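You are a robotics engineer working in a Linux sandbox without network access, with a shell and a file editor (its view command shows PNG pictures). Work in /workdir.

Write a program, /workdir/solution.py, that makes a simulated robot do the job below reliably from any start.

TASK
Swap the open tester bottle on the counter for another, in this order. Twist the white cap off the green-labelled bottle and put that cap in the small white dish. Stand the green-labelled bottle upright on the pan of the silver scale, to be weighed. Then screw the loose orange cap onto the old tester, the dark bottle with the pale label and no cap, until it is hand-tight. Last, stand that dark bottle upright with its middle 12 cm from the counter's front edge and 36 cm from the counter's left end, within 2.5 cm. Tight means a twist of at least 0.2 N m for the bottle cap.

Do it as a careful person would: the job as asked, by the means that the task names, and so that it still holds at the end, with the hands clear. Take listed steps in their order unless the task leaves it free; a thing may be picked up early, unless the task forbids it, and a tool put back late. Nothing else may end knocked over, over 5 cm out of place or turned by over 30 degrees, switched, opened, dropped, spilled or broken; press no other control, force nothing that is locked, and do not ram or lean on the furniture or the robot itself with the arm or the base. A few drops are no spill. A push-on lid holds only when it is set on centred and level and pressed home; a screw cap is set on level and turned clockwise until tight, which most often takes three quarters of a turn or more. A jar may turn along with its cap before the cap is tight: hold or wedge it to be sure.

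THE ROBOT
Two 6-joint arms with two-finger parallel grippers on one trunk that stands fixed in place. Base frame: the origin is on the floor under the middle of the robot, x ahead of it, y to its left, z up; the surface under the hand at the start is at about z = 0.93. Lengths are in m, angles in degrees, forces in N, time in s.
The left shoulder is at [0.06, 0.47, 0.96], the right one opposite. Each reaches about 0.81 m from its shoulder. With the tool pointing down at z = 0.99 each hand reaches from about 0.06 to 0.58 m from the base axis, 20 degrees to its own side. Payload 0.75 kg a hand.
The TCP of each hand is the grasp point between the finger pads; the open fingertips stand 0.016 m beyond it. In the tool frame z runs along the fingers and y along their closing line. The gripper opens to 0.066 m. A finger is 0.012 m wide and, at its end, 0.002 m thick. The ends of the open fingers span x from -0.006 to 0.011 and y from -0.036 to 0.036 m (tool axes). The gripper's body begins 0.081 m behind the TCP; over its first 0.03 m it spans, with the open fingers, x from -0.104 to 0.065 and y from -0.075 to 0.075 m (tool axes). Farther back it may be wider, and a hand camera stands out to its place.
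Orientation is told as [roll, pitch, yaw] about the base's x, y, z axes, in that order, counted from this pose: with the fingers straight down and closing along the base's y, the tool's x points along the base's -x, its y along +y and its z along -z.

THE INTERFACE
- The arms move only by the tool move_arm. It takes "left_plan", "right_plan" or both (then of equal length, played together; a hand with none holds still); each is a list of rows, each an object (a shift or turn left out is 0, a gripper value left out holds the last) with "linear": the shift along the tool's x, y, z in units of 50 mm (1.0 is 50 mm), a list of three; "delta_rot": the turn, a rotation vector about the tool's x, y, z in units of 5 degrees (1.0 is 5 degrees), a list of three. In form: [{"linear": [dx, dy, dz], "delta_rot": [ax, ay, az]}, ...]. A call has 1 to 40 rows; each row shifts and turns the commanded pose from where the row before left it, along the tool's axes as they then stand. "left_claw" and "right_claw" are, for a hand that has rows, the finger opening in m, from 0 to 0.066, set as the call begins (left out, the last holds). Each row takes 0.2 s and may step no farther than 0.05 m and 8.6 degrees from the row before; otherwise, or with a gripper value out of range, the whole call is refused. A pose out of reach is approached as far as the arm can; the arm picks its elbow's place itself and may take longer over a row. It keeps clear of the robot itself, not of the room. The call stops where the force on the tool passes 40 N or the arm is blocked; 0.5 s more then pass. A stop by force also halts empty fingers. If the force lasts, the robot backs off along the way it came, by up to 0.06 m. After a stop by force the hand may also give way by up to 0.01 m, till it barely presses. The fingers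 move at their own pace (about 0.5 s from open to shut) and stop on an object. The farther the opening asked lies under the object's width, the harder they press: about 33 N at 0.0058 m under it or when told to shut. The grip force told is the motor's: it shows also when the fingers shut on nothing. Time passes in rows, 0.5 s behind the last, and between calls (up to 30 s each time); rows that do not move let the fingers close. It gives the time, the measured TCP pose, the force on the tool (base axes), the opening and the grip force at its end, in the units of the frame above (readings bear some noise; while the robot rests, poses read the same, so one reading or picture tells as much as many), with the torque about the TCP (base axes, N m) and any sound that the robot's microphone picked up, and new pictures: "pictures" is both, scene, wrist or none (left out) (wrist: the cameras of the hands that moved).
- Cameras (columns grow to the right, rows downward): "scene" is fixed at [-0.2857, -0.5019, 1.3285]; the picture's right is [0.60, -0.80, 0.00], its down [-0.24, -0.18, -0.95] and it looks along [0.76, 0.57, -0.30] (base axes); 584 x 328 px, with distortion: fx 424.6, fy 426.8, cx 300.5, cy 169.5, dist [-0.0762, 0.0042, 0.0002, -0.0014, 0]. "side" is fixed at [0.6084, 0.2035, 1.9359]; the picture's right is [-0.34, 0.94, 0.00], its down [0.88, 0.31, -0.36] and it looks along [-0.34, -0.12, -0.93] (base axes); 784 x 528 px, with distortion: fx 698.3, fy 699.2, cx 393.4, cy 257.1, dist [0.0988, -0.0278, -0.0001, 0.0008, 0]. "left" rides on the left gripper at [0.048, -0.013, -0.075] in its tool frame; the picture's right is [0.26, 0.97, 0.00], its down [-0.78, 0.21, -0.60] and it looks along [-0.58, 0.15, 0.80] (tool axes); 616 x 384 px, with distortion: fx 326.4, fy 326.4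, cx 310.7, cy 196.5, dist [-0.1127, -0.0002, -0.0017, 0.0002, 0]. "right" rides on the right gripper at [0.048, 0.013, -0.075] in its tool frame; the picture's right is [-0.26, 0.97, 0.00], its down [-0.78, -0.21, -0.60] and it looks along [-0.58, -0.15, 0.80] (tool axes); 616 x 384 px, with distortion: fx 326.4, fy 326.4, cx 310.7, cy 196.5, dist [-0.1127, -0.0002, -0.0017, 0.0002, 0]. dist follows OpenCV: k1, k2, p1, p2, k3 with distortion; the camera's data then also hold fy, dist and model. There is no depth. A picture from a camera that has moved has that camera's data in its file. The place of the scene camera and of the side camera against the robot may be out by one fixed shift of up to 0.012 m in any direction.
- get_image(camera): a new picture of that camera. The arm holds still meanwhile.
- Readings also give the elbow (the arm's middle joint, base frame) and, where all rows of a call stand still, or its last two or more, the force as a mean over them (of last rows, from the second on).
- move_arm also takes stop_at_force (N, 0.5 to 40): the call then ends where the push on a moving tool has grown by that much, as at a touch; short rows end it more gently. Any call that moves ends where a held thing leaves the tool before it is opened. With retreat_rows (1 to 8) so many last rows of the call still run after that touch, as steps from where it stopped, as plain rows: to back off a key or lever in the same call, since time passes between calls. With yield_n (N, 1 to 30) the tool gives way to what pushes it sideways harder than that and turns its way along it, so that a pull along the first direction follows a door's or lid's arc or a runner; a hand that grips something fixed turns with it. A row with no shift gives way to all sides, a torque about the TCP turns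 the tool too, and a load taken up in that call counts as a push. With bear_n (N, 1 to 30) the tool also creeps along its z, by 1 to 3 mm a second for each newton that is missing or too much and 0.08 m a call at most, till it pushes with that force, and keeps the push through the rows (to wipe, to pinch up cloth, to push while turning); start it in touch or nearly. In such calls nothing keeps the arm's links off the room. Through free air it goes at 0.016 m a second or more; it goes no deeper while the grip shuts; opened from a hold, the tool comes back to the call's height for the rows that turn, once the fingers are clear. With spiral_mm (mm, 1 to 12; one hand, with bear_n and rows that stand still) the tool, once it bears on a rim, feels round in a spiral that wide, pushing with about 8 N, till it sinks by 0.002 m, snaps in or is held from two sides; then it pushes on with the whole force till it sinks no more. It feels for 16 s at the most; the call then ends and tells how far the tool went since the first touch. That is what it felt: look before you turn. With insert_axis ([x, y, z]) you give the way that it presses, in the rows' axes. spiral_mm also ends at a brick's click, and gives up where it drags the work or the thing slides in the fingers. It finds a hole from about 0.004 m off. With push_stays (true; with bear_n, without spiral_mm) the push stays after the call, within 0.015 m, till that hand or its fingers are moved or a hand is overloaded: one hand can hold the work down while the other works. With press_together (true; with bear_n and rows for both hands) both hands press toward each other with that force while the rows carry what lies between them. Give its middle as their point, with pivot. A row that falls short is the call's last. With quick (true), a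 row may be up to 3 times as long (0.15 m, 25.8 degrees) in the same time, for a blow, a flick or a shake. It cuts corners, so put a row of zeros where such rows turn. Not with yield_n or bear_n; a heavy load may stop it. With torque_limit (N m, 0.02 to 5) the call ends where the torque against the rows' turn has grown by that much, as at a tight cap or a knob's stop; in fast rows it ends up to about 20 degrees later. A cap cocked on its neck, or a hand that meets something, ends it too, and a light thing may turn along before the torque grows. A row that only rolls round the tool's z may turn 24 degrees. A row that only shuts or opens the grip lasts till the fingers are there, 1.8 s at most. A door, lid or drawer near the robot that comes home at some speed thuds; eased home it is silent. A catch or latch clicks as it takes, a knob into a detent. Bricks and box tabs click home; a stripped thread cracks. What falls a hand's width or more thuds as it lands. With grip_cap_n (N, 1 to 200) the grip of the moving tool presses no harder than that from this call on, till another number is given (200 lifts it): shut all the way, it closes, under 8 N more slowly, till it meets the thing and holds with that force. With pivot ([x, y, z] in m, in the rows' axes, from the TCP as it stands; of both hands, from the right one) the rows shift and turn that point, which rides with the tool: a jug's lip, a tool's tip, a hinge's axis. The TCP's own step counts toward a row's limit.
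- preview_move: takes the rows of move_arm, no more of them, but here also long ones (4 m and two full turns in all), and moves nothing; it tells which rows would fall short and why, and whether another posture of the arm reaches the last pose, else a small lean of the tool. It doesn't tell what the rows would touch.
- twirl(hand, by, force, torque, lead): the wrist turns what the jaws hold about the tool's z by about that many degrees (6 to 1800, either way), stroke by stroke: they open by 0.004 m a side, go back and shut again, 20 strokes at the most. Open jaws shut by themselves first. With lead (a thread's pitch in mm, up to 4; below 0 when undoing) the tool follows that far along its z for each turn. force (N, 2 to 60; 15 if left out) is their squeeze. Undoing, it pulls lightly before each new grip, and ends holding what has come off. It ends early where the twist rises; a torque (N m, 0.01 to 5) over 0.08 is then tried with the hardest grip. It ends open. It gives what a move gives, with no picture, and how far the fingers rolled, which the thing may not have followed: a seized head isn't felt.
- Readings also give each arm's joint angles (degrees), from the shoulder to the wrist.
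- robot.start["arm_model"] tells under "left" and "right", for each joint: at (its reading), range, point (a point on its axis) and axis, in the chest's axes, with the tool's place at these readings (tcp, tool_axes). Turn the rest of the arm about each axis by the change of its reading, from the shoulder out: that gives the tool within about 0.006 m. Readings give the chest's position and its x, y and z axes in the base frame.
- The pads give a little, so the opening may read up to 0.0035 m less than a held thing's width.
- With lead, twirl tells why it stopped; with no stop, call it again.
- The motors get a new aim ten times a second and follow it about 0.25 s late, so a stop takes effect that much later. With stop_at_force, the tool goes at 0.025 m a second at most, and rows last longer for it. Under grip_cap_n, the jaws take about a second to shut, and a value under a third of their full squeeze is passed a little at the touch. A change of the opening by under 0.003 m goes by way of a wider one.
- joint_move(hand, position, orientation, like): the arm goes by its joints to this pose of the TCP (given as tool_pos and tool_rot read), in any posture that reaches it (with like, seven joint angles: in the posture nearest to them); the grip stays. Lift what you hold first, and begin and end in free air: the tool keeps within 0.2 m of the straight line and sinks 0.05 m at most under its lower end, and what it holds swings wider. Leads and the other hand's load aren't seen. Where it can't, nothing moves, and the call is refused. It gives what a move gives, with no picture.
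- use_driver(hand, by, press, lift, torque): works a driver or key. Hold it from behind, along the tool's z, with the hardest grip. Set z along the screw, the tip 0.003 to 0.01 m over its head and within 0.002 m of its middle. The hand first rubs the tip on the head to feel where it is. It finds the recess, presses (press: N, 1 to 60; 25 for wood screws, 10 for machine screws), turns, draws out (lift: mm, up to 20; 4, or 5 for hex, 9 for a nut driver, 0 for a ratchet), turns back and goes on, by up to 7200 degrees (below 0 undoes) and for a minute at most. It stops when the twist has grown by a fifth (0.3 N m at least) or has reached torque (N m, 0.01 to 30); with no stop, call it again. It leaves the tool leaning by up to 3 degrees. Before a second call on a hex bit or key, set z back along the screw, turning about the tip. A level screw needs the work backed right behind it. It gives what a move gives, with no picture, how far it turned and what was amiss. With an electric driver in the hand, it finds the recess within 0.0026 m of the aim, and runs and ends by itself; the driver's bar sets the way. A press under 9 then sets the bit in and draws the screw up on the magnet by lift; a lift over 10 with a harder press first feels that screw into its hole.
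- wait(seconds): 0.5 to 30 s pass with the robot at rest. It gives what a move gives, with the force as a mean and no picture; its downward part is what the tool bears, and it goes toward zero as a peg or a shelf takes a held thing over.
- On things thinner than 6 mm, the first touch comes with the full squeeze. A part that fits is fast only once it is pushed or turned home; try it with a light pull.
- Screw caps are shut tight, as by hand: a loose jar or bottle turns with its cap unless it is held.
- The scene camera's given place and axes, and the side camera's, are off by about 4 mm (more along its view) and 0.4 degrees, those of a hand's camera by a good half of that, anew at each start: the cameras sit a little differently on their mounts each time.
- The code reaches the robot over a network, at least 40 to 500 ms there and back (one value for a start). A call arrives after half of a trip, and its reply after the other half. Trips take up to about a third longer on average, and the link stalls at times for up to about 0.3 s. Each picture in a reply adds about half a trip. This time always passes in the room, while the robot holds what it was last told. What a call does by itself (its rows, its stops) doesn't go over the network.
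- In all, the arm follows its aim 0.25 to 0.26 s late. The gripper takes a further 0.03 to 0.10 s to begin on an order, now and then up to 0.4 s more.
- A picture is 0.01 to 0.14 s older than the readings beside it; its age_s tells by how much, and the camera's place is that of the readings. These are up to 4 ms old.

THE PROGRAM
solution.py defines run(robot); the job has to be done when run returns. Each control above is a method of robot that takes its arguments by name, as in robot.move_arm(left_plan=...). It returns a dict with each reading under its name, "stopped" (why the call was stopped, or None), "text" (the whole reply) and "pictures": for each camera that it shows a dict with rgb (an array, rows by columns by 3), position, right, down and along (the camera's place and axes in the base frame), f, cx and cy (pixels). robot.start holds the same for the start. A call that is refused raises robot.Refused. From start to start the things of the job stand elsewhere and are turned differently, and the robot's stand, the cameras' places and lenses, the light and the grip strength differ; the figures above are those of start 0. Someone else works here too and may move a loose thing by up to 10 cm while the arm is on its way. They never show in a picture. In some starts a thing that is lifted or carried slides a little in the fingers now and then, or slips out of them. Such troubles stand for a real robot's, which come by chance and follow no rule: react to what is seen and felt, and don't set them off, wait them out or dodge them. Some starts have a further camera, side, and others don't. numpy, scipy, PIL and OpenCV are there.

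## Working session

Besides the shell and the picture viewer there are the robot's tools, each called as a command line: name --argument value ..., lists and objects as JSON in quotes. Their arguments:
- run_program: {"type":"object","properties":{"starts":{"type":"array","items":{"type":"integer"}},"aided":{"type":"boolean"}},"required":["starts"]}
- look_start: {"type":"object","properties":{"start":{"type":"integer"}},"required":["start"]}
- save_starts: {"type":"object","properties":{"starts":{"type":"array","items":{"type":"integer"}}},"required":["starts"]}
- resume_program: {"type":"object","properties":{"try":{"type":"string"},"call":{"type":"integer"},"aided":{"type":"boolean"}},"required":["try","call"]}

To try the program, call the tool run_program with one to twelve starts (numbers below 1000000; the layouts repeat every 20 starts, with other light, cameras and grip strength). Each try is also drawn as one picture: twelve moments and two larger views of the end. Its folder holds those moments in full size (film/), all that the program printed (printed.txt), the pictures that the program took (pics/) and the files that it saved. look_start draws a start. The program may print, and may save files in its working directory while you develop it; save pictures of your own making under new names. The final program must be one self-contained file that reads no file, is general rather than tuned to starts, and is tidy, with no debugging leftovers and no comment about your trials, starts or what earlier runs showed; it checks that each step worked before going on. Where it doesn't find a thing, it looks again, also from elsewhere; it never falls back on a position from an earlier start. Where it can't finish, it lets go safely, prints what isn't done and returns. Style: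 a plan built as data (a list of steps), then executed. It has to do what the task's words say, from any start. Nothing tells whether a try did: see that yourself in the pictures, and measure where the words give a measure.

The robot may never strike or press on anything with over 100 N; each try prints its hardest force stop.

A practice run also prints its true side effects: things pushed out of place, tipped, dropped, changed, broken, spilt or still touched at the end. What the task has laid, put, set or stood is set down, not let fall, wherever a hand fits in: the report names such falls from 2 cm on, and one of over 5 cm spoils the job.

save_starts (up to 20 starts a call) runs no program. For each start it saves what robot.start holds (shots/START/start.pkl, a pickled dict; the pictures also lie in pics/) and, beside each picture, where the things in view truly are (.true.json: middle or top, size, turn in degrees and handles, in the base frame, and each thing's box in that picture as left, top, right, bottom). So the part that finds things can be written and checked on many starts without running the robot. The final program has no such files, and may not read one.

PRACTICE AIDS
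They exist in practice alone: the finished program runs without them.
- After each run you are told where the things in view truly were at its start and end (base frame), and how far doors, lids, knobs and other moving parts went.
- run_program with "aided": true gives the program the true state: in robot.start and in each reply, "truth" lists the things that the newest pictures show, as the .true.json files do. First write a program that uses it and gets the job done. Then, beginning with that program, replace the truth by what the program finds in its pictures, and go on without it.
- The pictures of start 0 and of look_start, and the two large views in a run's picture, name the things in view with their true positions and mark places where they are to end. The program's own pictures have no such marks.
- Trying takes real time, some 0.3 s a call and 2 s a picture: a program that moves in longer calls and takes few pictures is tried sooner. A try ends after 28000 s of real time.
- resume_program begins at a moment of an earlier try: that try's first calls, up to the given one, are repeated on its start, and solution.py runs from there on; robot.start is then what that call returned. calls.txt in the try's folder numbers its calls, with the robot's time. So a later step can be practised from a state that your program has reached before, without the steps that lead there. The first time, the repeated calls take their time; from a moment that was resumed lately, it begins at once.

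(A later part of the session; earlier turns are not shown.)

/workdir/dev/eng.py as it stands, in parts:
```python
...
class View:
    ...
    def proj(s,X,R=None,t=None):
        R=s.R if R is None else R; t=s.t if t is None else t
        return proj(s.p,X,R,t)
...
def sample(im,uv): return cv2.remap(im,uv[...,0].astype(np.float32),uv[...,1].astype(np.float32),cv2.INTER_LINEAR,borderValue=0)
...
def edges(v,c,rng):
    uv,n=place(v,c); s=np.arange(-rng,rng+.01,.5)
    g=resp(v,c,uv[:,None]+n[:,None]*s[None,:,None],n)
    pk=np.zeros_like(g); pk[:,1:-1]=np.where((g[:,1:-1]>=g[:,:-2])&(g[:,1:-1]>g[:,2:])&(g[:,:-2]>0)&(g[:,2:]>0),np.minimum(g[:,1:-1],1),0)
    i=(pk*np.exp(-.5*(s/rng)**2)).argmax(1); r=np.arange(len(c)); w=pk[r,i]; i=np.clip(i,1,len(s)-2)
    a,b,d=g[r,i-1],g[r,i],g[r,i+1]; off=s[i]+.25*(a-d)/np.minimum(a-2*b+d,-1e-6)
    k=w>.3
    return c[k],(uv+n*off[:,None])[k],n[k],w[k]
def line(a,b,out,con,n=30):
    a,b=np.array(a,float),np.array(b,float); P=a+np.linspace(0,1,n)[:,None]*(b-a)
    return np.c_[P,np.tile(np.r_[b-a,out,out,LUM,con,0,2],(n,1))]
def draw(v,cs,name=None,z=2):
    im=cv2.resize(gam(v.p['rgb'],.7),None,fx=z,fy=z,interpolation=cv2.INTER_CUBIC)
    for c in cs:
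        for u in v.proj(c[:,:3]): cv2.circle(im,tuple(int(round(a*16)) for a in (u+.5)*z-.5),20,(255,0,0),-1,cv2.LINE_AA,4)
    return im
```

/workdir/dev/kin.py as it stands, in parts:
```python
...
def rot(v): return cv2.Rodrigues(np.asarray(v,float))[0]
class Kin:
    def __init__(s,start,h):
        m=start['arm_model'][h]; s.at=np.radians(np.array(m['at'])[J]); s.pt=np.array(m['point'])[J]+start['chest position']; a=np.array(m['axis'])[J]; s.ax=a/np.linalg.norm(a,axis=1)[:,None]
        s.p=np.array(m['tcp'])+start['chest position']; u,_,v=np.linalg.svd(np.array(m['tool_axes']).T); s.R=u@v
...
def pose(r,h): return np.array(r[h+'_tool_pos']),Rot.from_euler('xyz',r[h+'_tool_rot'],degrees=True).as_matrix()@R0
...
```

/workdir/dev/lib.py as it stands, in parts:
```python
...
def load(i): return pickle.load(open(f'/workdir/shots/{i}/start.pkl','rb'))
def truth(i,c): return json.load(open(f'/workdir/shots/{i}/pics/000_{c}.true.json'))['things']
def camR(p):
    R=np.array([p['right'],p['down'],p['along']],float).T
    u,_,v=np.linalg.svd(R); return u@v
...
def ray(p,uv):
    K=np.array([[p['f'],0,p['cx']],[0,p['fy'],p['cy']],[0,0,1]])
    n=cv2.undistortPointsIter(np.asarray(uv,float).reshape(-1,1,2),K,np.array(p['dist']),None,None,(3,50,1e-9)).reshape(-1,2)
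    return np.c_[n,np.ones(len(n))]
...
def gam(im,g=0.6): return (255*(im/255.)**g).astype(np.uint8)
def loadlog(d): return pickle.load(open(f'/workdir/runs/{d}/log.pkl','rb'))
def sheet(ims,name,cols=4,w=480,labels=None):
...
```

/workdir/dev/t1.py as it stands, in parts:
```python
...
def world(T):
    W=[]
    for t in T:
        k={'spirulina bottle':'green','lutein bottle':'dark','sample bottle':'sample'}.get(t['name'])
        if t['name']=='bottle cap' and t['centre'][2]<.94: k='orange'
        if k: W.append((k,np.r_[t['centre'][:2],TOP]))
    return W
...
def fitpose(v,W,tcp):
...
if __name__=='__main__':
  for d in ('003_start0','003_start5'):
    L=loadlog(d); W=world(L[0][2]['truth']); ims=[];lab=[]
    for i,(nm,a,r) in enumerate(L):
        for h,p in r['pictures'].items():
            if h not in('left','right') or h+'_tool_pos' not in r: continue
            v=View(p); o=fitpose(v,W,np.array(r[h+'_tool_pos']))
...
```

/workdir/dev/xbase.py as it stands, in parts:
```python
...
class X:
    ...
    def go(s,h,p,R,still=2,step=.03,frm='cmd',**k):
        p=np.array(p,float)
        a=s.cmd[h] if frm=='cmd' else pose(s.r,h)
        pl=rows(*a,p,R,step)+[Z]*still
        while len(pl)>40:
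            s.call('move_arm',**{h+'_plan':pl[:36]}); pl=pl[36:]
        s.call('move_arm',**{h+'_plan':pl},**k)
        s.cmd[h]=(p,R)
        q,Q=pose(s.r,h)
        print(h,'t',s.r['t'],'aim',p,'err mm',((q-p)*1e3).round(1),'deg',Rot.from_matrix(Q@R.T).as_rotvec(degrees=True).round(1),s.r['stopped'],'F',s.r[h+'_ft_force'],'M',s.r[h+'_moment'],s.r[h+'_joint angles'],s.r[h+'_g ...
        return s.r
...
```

View /workdir/v/a.png

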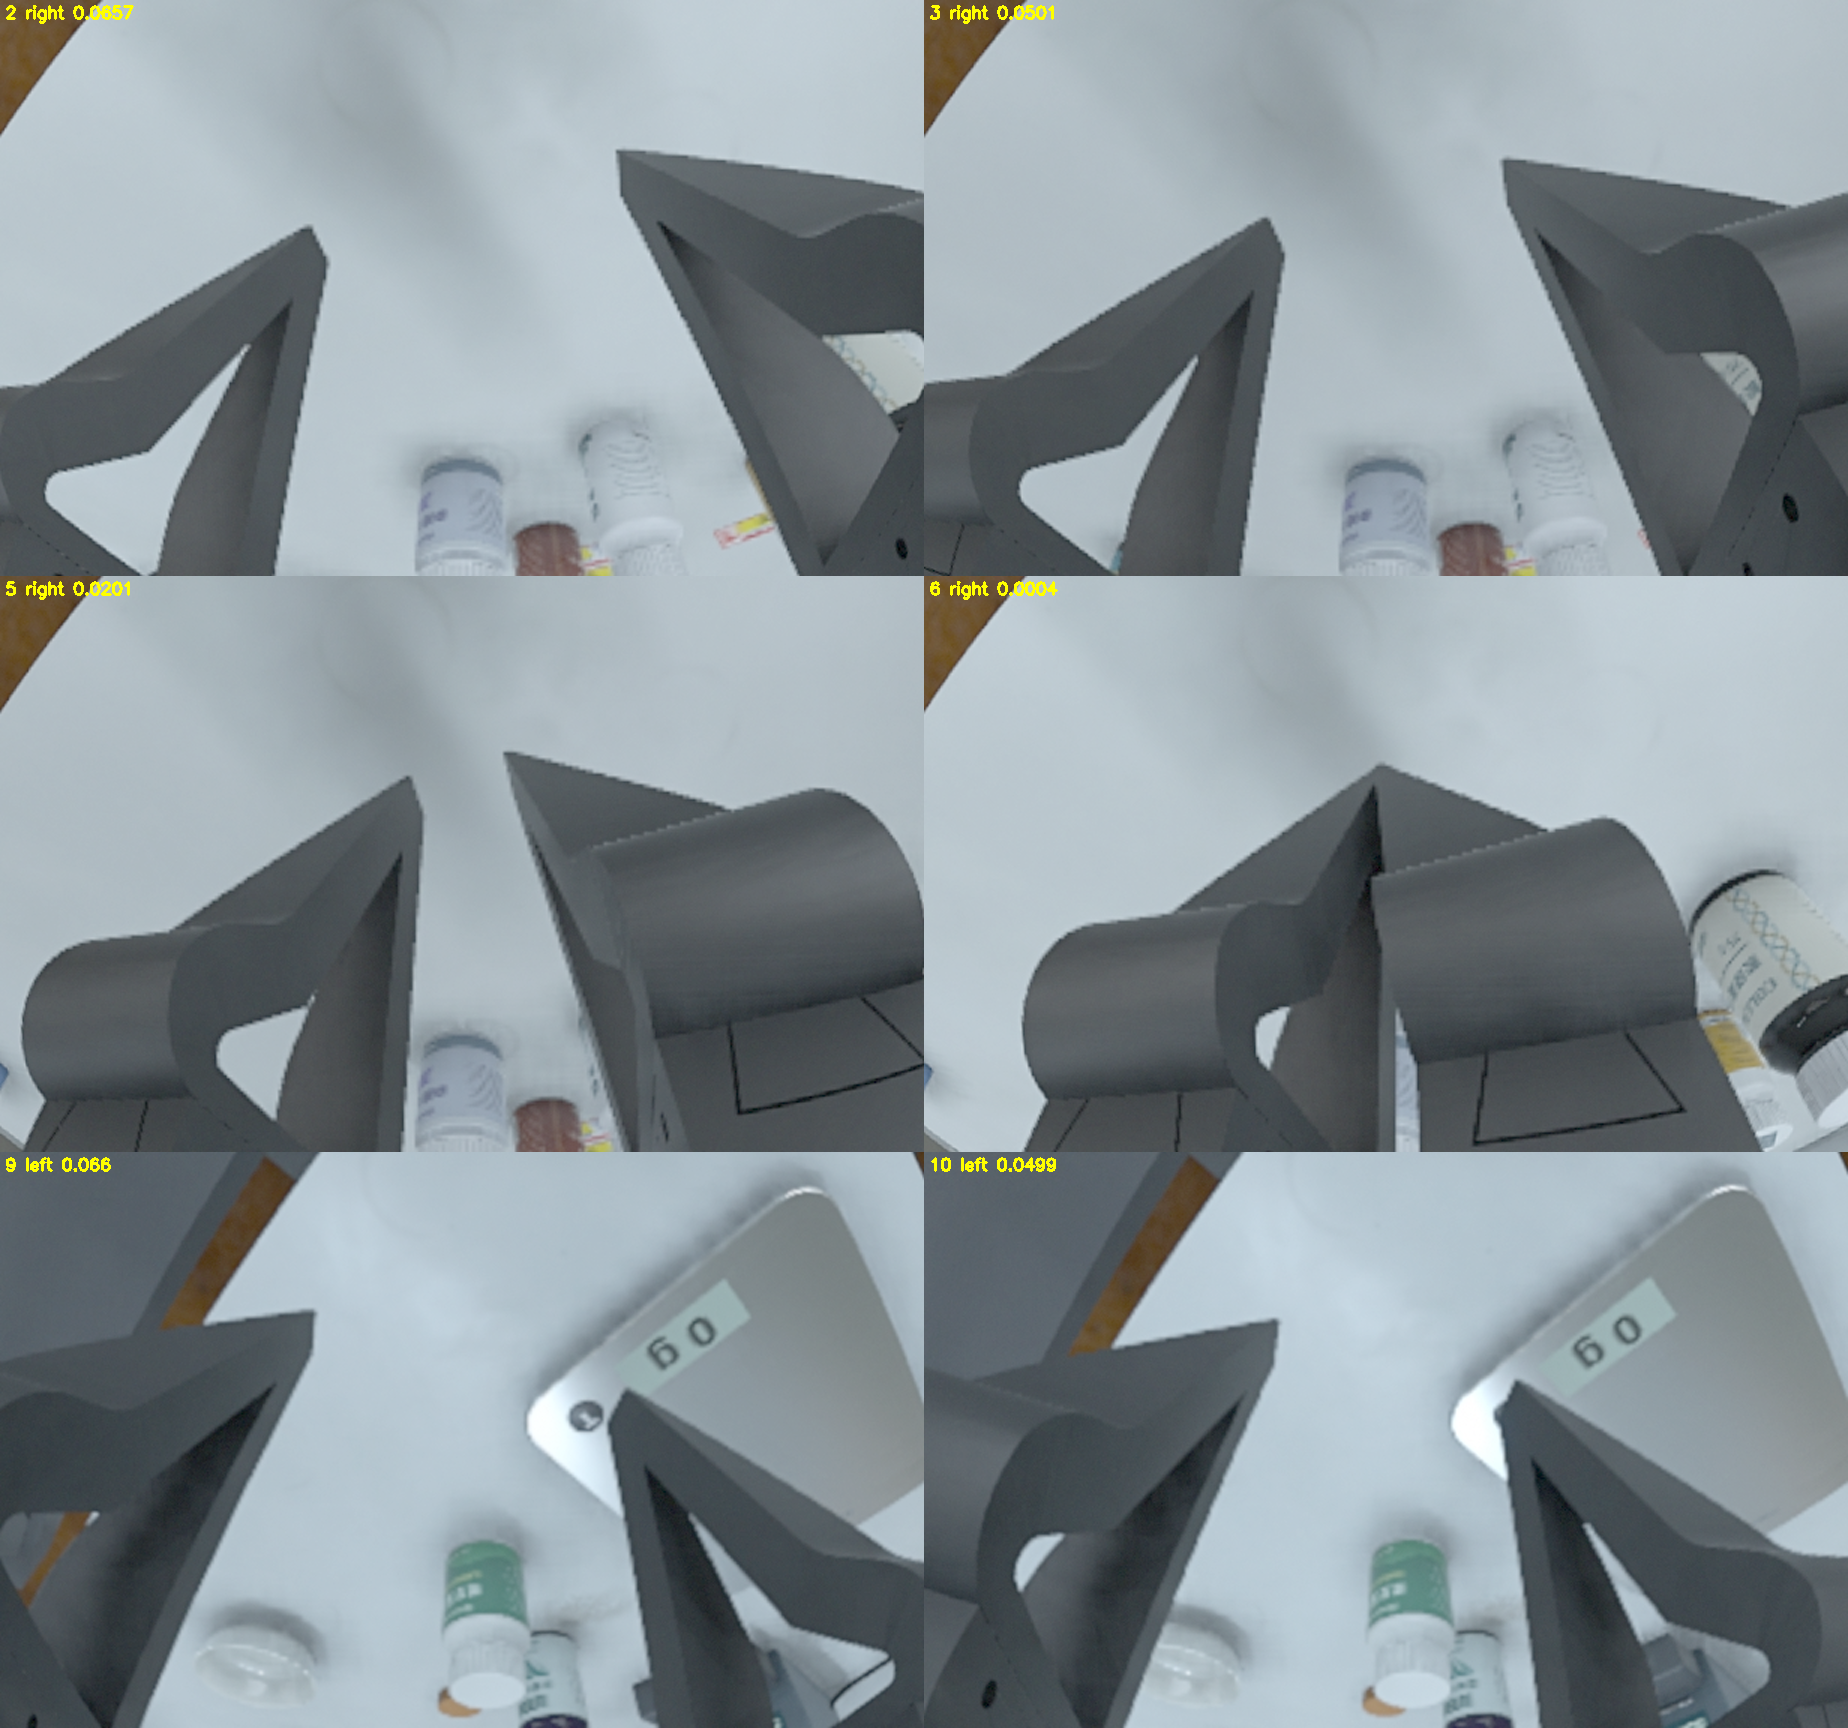

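View /workdir/v/b.png

```text
The path /workdir/v/b.png does not exist. Please provide a valid path.
```

```bash
cd /workdir; cat > dev/fing.py <<'EOF'
import sys;sys.path.insert(0,'dev')
from eng import *
from kin import pose,rot
from scipy.sparse import lil_matrix
items=[]
L=loadlog('004_start0')
for i,(n,a,r) in enumerate(L):
    for c,p in r['pictures'].items():
        if c in('left','right') and 0<i<14 and r[c+'_gripper_width']>.015: items.append((0,c,r,p))
for i in range(1,40):
    r=load(i)
    for c in('left','right'):
        if (c=='left')==(i%20==7) or i%20==7: items.append((i,c,r,r['pictures'][c]))
M={}
for h in('left','right'):
    ts=[];Rs=[]
    for i in range(40):
        r=load(i); p,R=pose(r,h); ts.append(R.T@(r['pictures'][h]['position']-p)); Rs.append(R.T@camR(r['pictures'][h]))
    M[h]=(Rot.from_matrix(Rs).mean().as_matrix(),np.mean(ts,0)); print(h,M[h][1],np.std(ts,0),M[h][0].T)
V=[]
for i,c,r,p in items:
    v=View(p); v.R,v.t=M[c]; v.key=(i,c); v.hand=c; v.open=r[c+'_gripper_width']; V.append(v)
keys=sorted({v.key for v in V})
v=V[0]
def at(uv,y): d=ray(v.p,np.array(uv)/1.5)@v.R.T; return v.t+d*((y-v.t[1])/d[:,1])[:,None]
print(at([(310,227),(328,262),(274,575)],-.033),at([(617,150),(622,193),(797,575)],.033))
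# params: far edge (x,y at z=.012; x,y at z=-.035), outer edge (x,y at z=.012, x,y at z=-.02), tip (y,z)
S=np.array([-.007,0,-.016,0, .008,.003,.02,.016, 0,.016])
def lines(S,w,hand):
    out=[]
    for sg in(-1,1):
        f=lambda x,y,z:[x,sg*(y+w/2),z]
        out.append(line(f(S[0],S[1],.012),f(S[2],S[3],-.035),[-1,0,0],.5,14))
        out.append(line(f(S[4],S[5],.012),f(S[6],S[7],-.012),[0,sg,.5],.5,10))
        out.append(line(f(-.003,S[8],S[9]),f(.004,S[8],S[9]),[0,0,1],.5,5))
    c=np.vstack(out); c[:,14]=np.arange(len(c)); return c
X=np.zeros((len(keys),6))
def setp(v,x): v.R=rot(x[:3])@M[v.hand][0]; v.t=M[v.hand][1]+x[3:]
for rng in(22,12,6,3,2,2):
    obs=[]
    for v in V:
        setp(v,X[keys.index(v.key)]); c,e,n,w=edges(v,lines(S,v.open,v.hand),rng); obs.append((c[:,14].astype(int),e,n,w))
    def f(z):
        S=z[:10];X=z[10:].reshape(-1,6);o=[]
        for v,(k,e,n,w) in zip(V,obs):
            setp(v,X[keys.index(v.key)]); o.append(((v.proj(lines(S,v.open,v.hand)[k,:3])-e)*n).sum(1)*w)
        return np.r_[np.concatenate(o),(X/np.r_[[.004]*3,[.0023]*3]).ravel()*.4,S[8]/.001]
    z=np.r_[S,X.ravel()]; sp=lil_matrix((len(f(z)),len(z))); a=0
    for v,o in zip(V,obs):
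        j=10+6*keys.index(v.key); sp[a:a+len(o[0]),:10]=1; sp[a:a+len(o[0]),j:j+6]=1; a+=len(o[0])
    for j in range(X.size): sp[a+j,10+j]=1
    sp[-1,8]=1
    s=least_squares(f,z,jac_sparsity=sp,loss='soft_l1',f_scale=rng/4,x_scale='jac',max_nfev=25); S=s.x[:10];X=s.x[10:].reshape(-1,6)
    print(rng,a,np.median(abs(s.fun[:a])),S*1e3,'sd',np.degrees(X[:,:3].std(0)),X[:,3:].std(0)*1e3,X[:,3:].mean(0)*1e3)
ims=[]
for v in [V[0],V[2],V[4],V[9]]:
    setp(v,X[keys.index(v.key)]); ims.append(draw(v,[lines(S,v.open,v.hand)]))
sheet(ims,'a',2,800)
v=V[0]; setp(v,X[keys.index(v.key)])
print(at([(310,227),(328,262),(274,575),(115,379),(10,420),(0,490),(45,490),(148,451),(248,342),(292,300)],-.033)*1e3)
v=V[3]; setp(v,X[keys.index(v.key)]); print(at([(180,960-576),(170,1000-576),(188,1100-576),(280,925-576)],-.01)*1e3)
for y in(.02,.025,.03,.035): print(y,at([(22,1020-576),(45,1100-576),(90,942-576)],-y).ravel()*1e3)
EOF
python3 dev/fing.py
```

```text
left [ 0.0476 -0.0126 -0.0749] [0.0005 0.0005 0.0002] [[ 0.2557  0.9668  0.0005]
 [-0.7758  0.2055 -0.5966]
 [-0.5769  0.1521  0.8025]]
right [ 0.0477  0.0126 -0.0754] [0.0004 0.0004 0.0001] [[-0.2562  0.9666  0.0004]
 [-0.7757 -0.2054 -0.5968]
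 [-0.5768 -0.1532  0.8024]]
[[ 0.0074 -0.033   0.0172]
 [-0.002  -0.033   0.0174]
 [-0.0153 -0.033  -0.0463]] [[ 0.0071  0.033   0.0187]
 [-0.0021  0.033   0.0178]
 [-0.0098  0.033  -0.0566]]
22 2532 0.45544650591280134 [ -4.0146   0.7144 -20.1498   4.2668   9.4912  14.3259  12.3302  20.2119  -0.0733  15.6369] sd [0.9042 0.8192 0.885 ] [1.6464 1.6484 1.7406] [-0.9931  0.9679  0.437 ]
12 2490 0.24158609333502534 [ -2.7078   0.2527 -19.9927   4.9505   8.804    7.9789  13.8068  16.1587  -0.0898  15.6991] sd [0.3743 0.4862 0.7084] [1.7152 1.693  1.9149] [-0.1949  0.4125  0.3008]
6 2696 0.21217579742011355 [ -2.1251   0.1472 -19.4907   4.9413   9.3786   4.1231  14.1677  14.2417  -0.1204  15.3456] sd [0.2988 0.147  0.7283] [1.6891 1.7768 2.0501] [ 0.1464  0.2156 -0.0135]
3 2659 0.19333726874437374 [ -2.3205   0.1282 -19.5852   4.9056   9.2091   3.6242  14.0348  13.7795  -0.0811  15.545 ] sd [0.2391 0.0948 0.6647] [1.695  1.6833 2.0953] [-0.0181  0.1701 -0.032 ]
2 2628 0.18118080148365423 [ -2.3534   0.1345 -19.5458   4.8844   9.1869   3.5898  14.0164  13.7417  -0.1431  15.486 ] sd [0.196  0.0964 0.6148] [1.6971 1.6087 2.1143] [-0.0106  0.1221 -0.045 ]
2 2618 0.1807805987647111 [ -2.3514   0.1369 -19.5373   4.8827   9.1803   3.5807  14.0152  13.7032  -0.1508  15.4412] sd [0.1561 0.0931 0.4802] [1.7015 1.4592 2.0481] [-0.0073  0.0857 -0.0502]
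[[  8.1607 -33.      15.3819]
 [ -1.3623 -33.      15.6069]
 [-15.1403 -33.     -48.2737]
 [ 22.8912 -33.     -43.8245]
 [ 29.2866 -33.     -55.181 ]
 [ 26.5404 -33.     -60.7508]
 [ 22.679  -33.     -57.8445]
 [ 14.4875 -33.     -47.1287]
 [  8.4462 -33.     -22.131 ]
 [  3.6855 -33.      -5.1687]]
[[ 31.859  -10.     -57.4106]
 [ 31.0318 -10.     -59.9688]
 [ 26.435  -10.     -64.0308]
 [ 24.8919 -10.     -46.8211]]
0.02 [ 33.1178 -20.     -62.0988  28.7564 -20.     -65.24    32.4288 -20.     -54.1987]
0.025 [ 30.7826 -25.     -59.7641  25.7649 -25.     -63.3779  29.9899 -25.     -50.6752]
0.03 [ 28.4474 -30.     -57.4293  22.7735 -30.     -61.5158  27.551  -30.     -47.1517]
0.035 [ 26.1122 -35.     -55.0946  19.782  -35.     -59.6537  25.1121 -35.     -43.6281]
```

View /workdir/v/a.png

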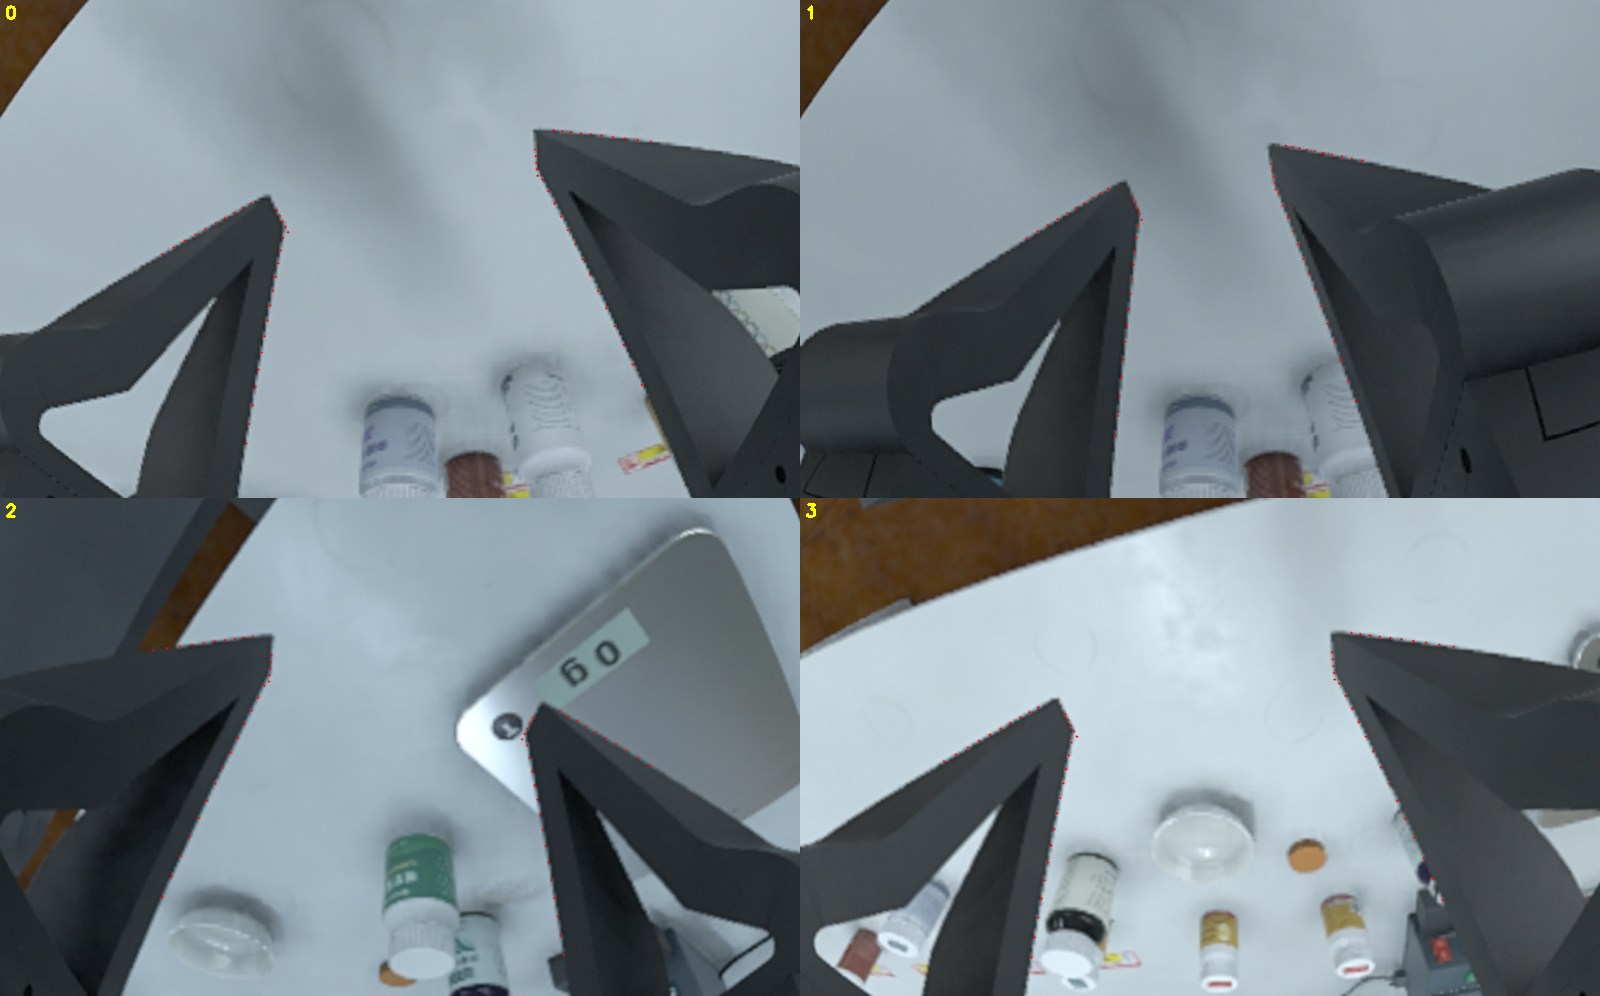

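```bash
cd /workdir; cat > dev/t2.py <<'EOF'
import sys;sys.path.insert(0,'dev')
from eng import *
from t1 import world,fitpose
def ortho(v,x0,x1,y0,y1,z,res=.0005):
    xs=np.arange(x1,x0,-res); ys=np.arange(y1,y0,-res); X,Y=np.meshgrid(xs,ys,indexing='ij')
    uv=v.proj(np.stack([X,Y,X*0+z],-1)); return sample(gam(v.p['rgb'],.7),uv)
ims=[]
for i in (0,4,16):
    s=load(i); T=[t for c in s['pictures'] for t in truth(i,c)]; W=list({(k,tuple(b)):(k,b) for k,b in world(T)}.values())
    v=View(s['pictures']['side']); print(fitpose(v,W,np.array([.5,-.1,.93]))[0])
    sc=[t for t in T if t['name']=='scale pan'][0]['top']; cx,cy=sc[0]-.018,sc[1]
    im=ortho(v,cx-.15,cx+.15,cy-.15,cy+.15,.948)[:600,:600].copy()
    cv2.rectangle(im,(130,80),(470,520),(255,0,0),1); ims.append(im)
    im=ortho(v,cx-.30,cx,cy-.1,cy+.2,.93)[:600,:600].copy(); cv2.rectangle(im,(120,0),(600,500),(255,0,0),1)
    if i==0: corner=im
L=loadlog('003_start0'); W=world(L[0][2]['truth'])
for j,h in((0,'right'),(24,'left')):
    r=L[j][2]; v=View(r['pictures'][h]); fitpose(v,W,np.array(r[h+'_tool_pos']))
    if j==0:
        im=ortho(v,.396-.075,.396+.075,-.262-.075,-.262+.075,.965,.00025)[:600,:600].copy(); cv2.circle(im,(300,300),200,(255,0,0),1)
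    else: im=ortho(v,.33,.63,-.03,.27,.948)[:600,:600].copy(); cv2.rectangle(im,(130,80),(470,520),(255,0,0),1)
    ims.append(im)
sheet(ims+[corner],'a',3,600)
ims=[]
for i,c in((1,'right'),(5,'right'),(13,'right'),(19,'right'),(7,'left'),(14,'side'),(6,'side'),(11,'scene')):
    p=load(i)['pictures'][c]; t=[t for cc in ('side','scene','right','left') for t in truth(i,cc) if t['name']=='sample dish'][0]; u=proj(p,t['centre']).astype(int); v=View(p)
    sl=np.s_[max(0,u[1]-70):u[1]+70,max(0,u[0]-70):u[0]+70]
    a=np.clip((v.ch[0][sl]-.5)*400,0,255); b=np.clip(cv2.GaussianBlur(v.ch[2],(0,0),1)[sl]*1200+80,0,255)
    ims.append(np.repeat(np.vstack([a,b])[...,None],3,2).astype(np.uint8))
sheet(ims,'b',8,230)
EOF
python3 dev/t2.py
```

```text
[ 0.0116 -0.005   0.0008  0.0003  0.0049 -0.0011]
[ 0.0104 -0.0059  0.0057 -0.001   0.005   0.0034]
[ 0.0074  0.0078 -0.004   0.0008 -0.0017  0.0179]
```

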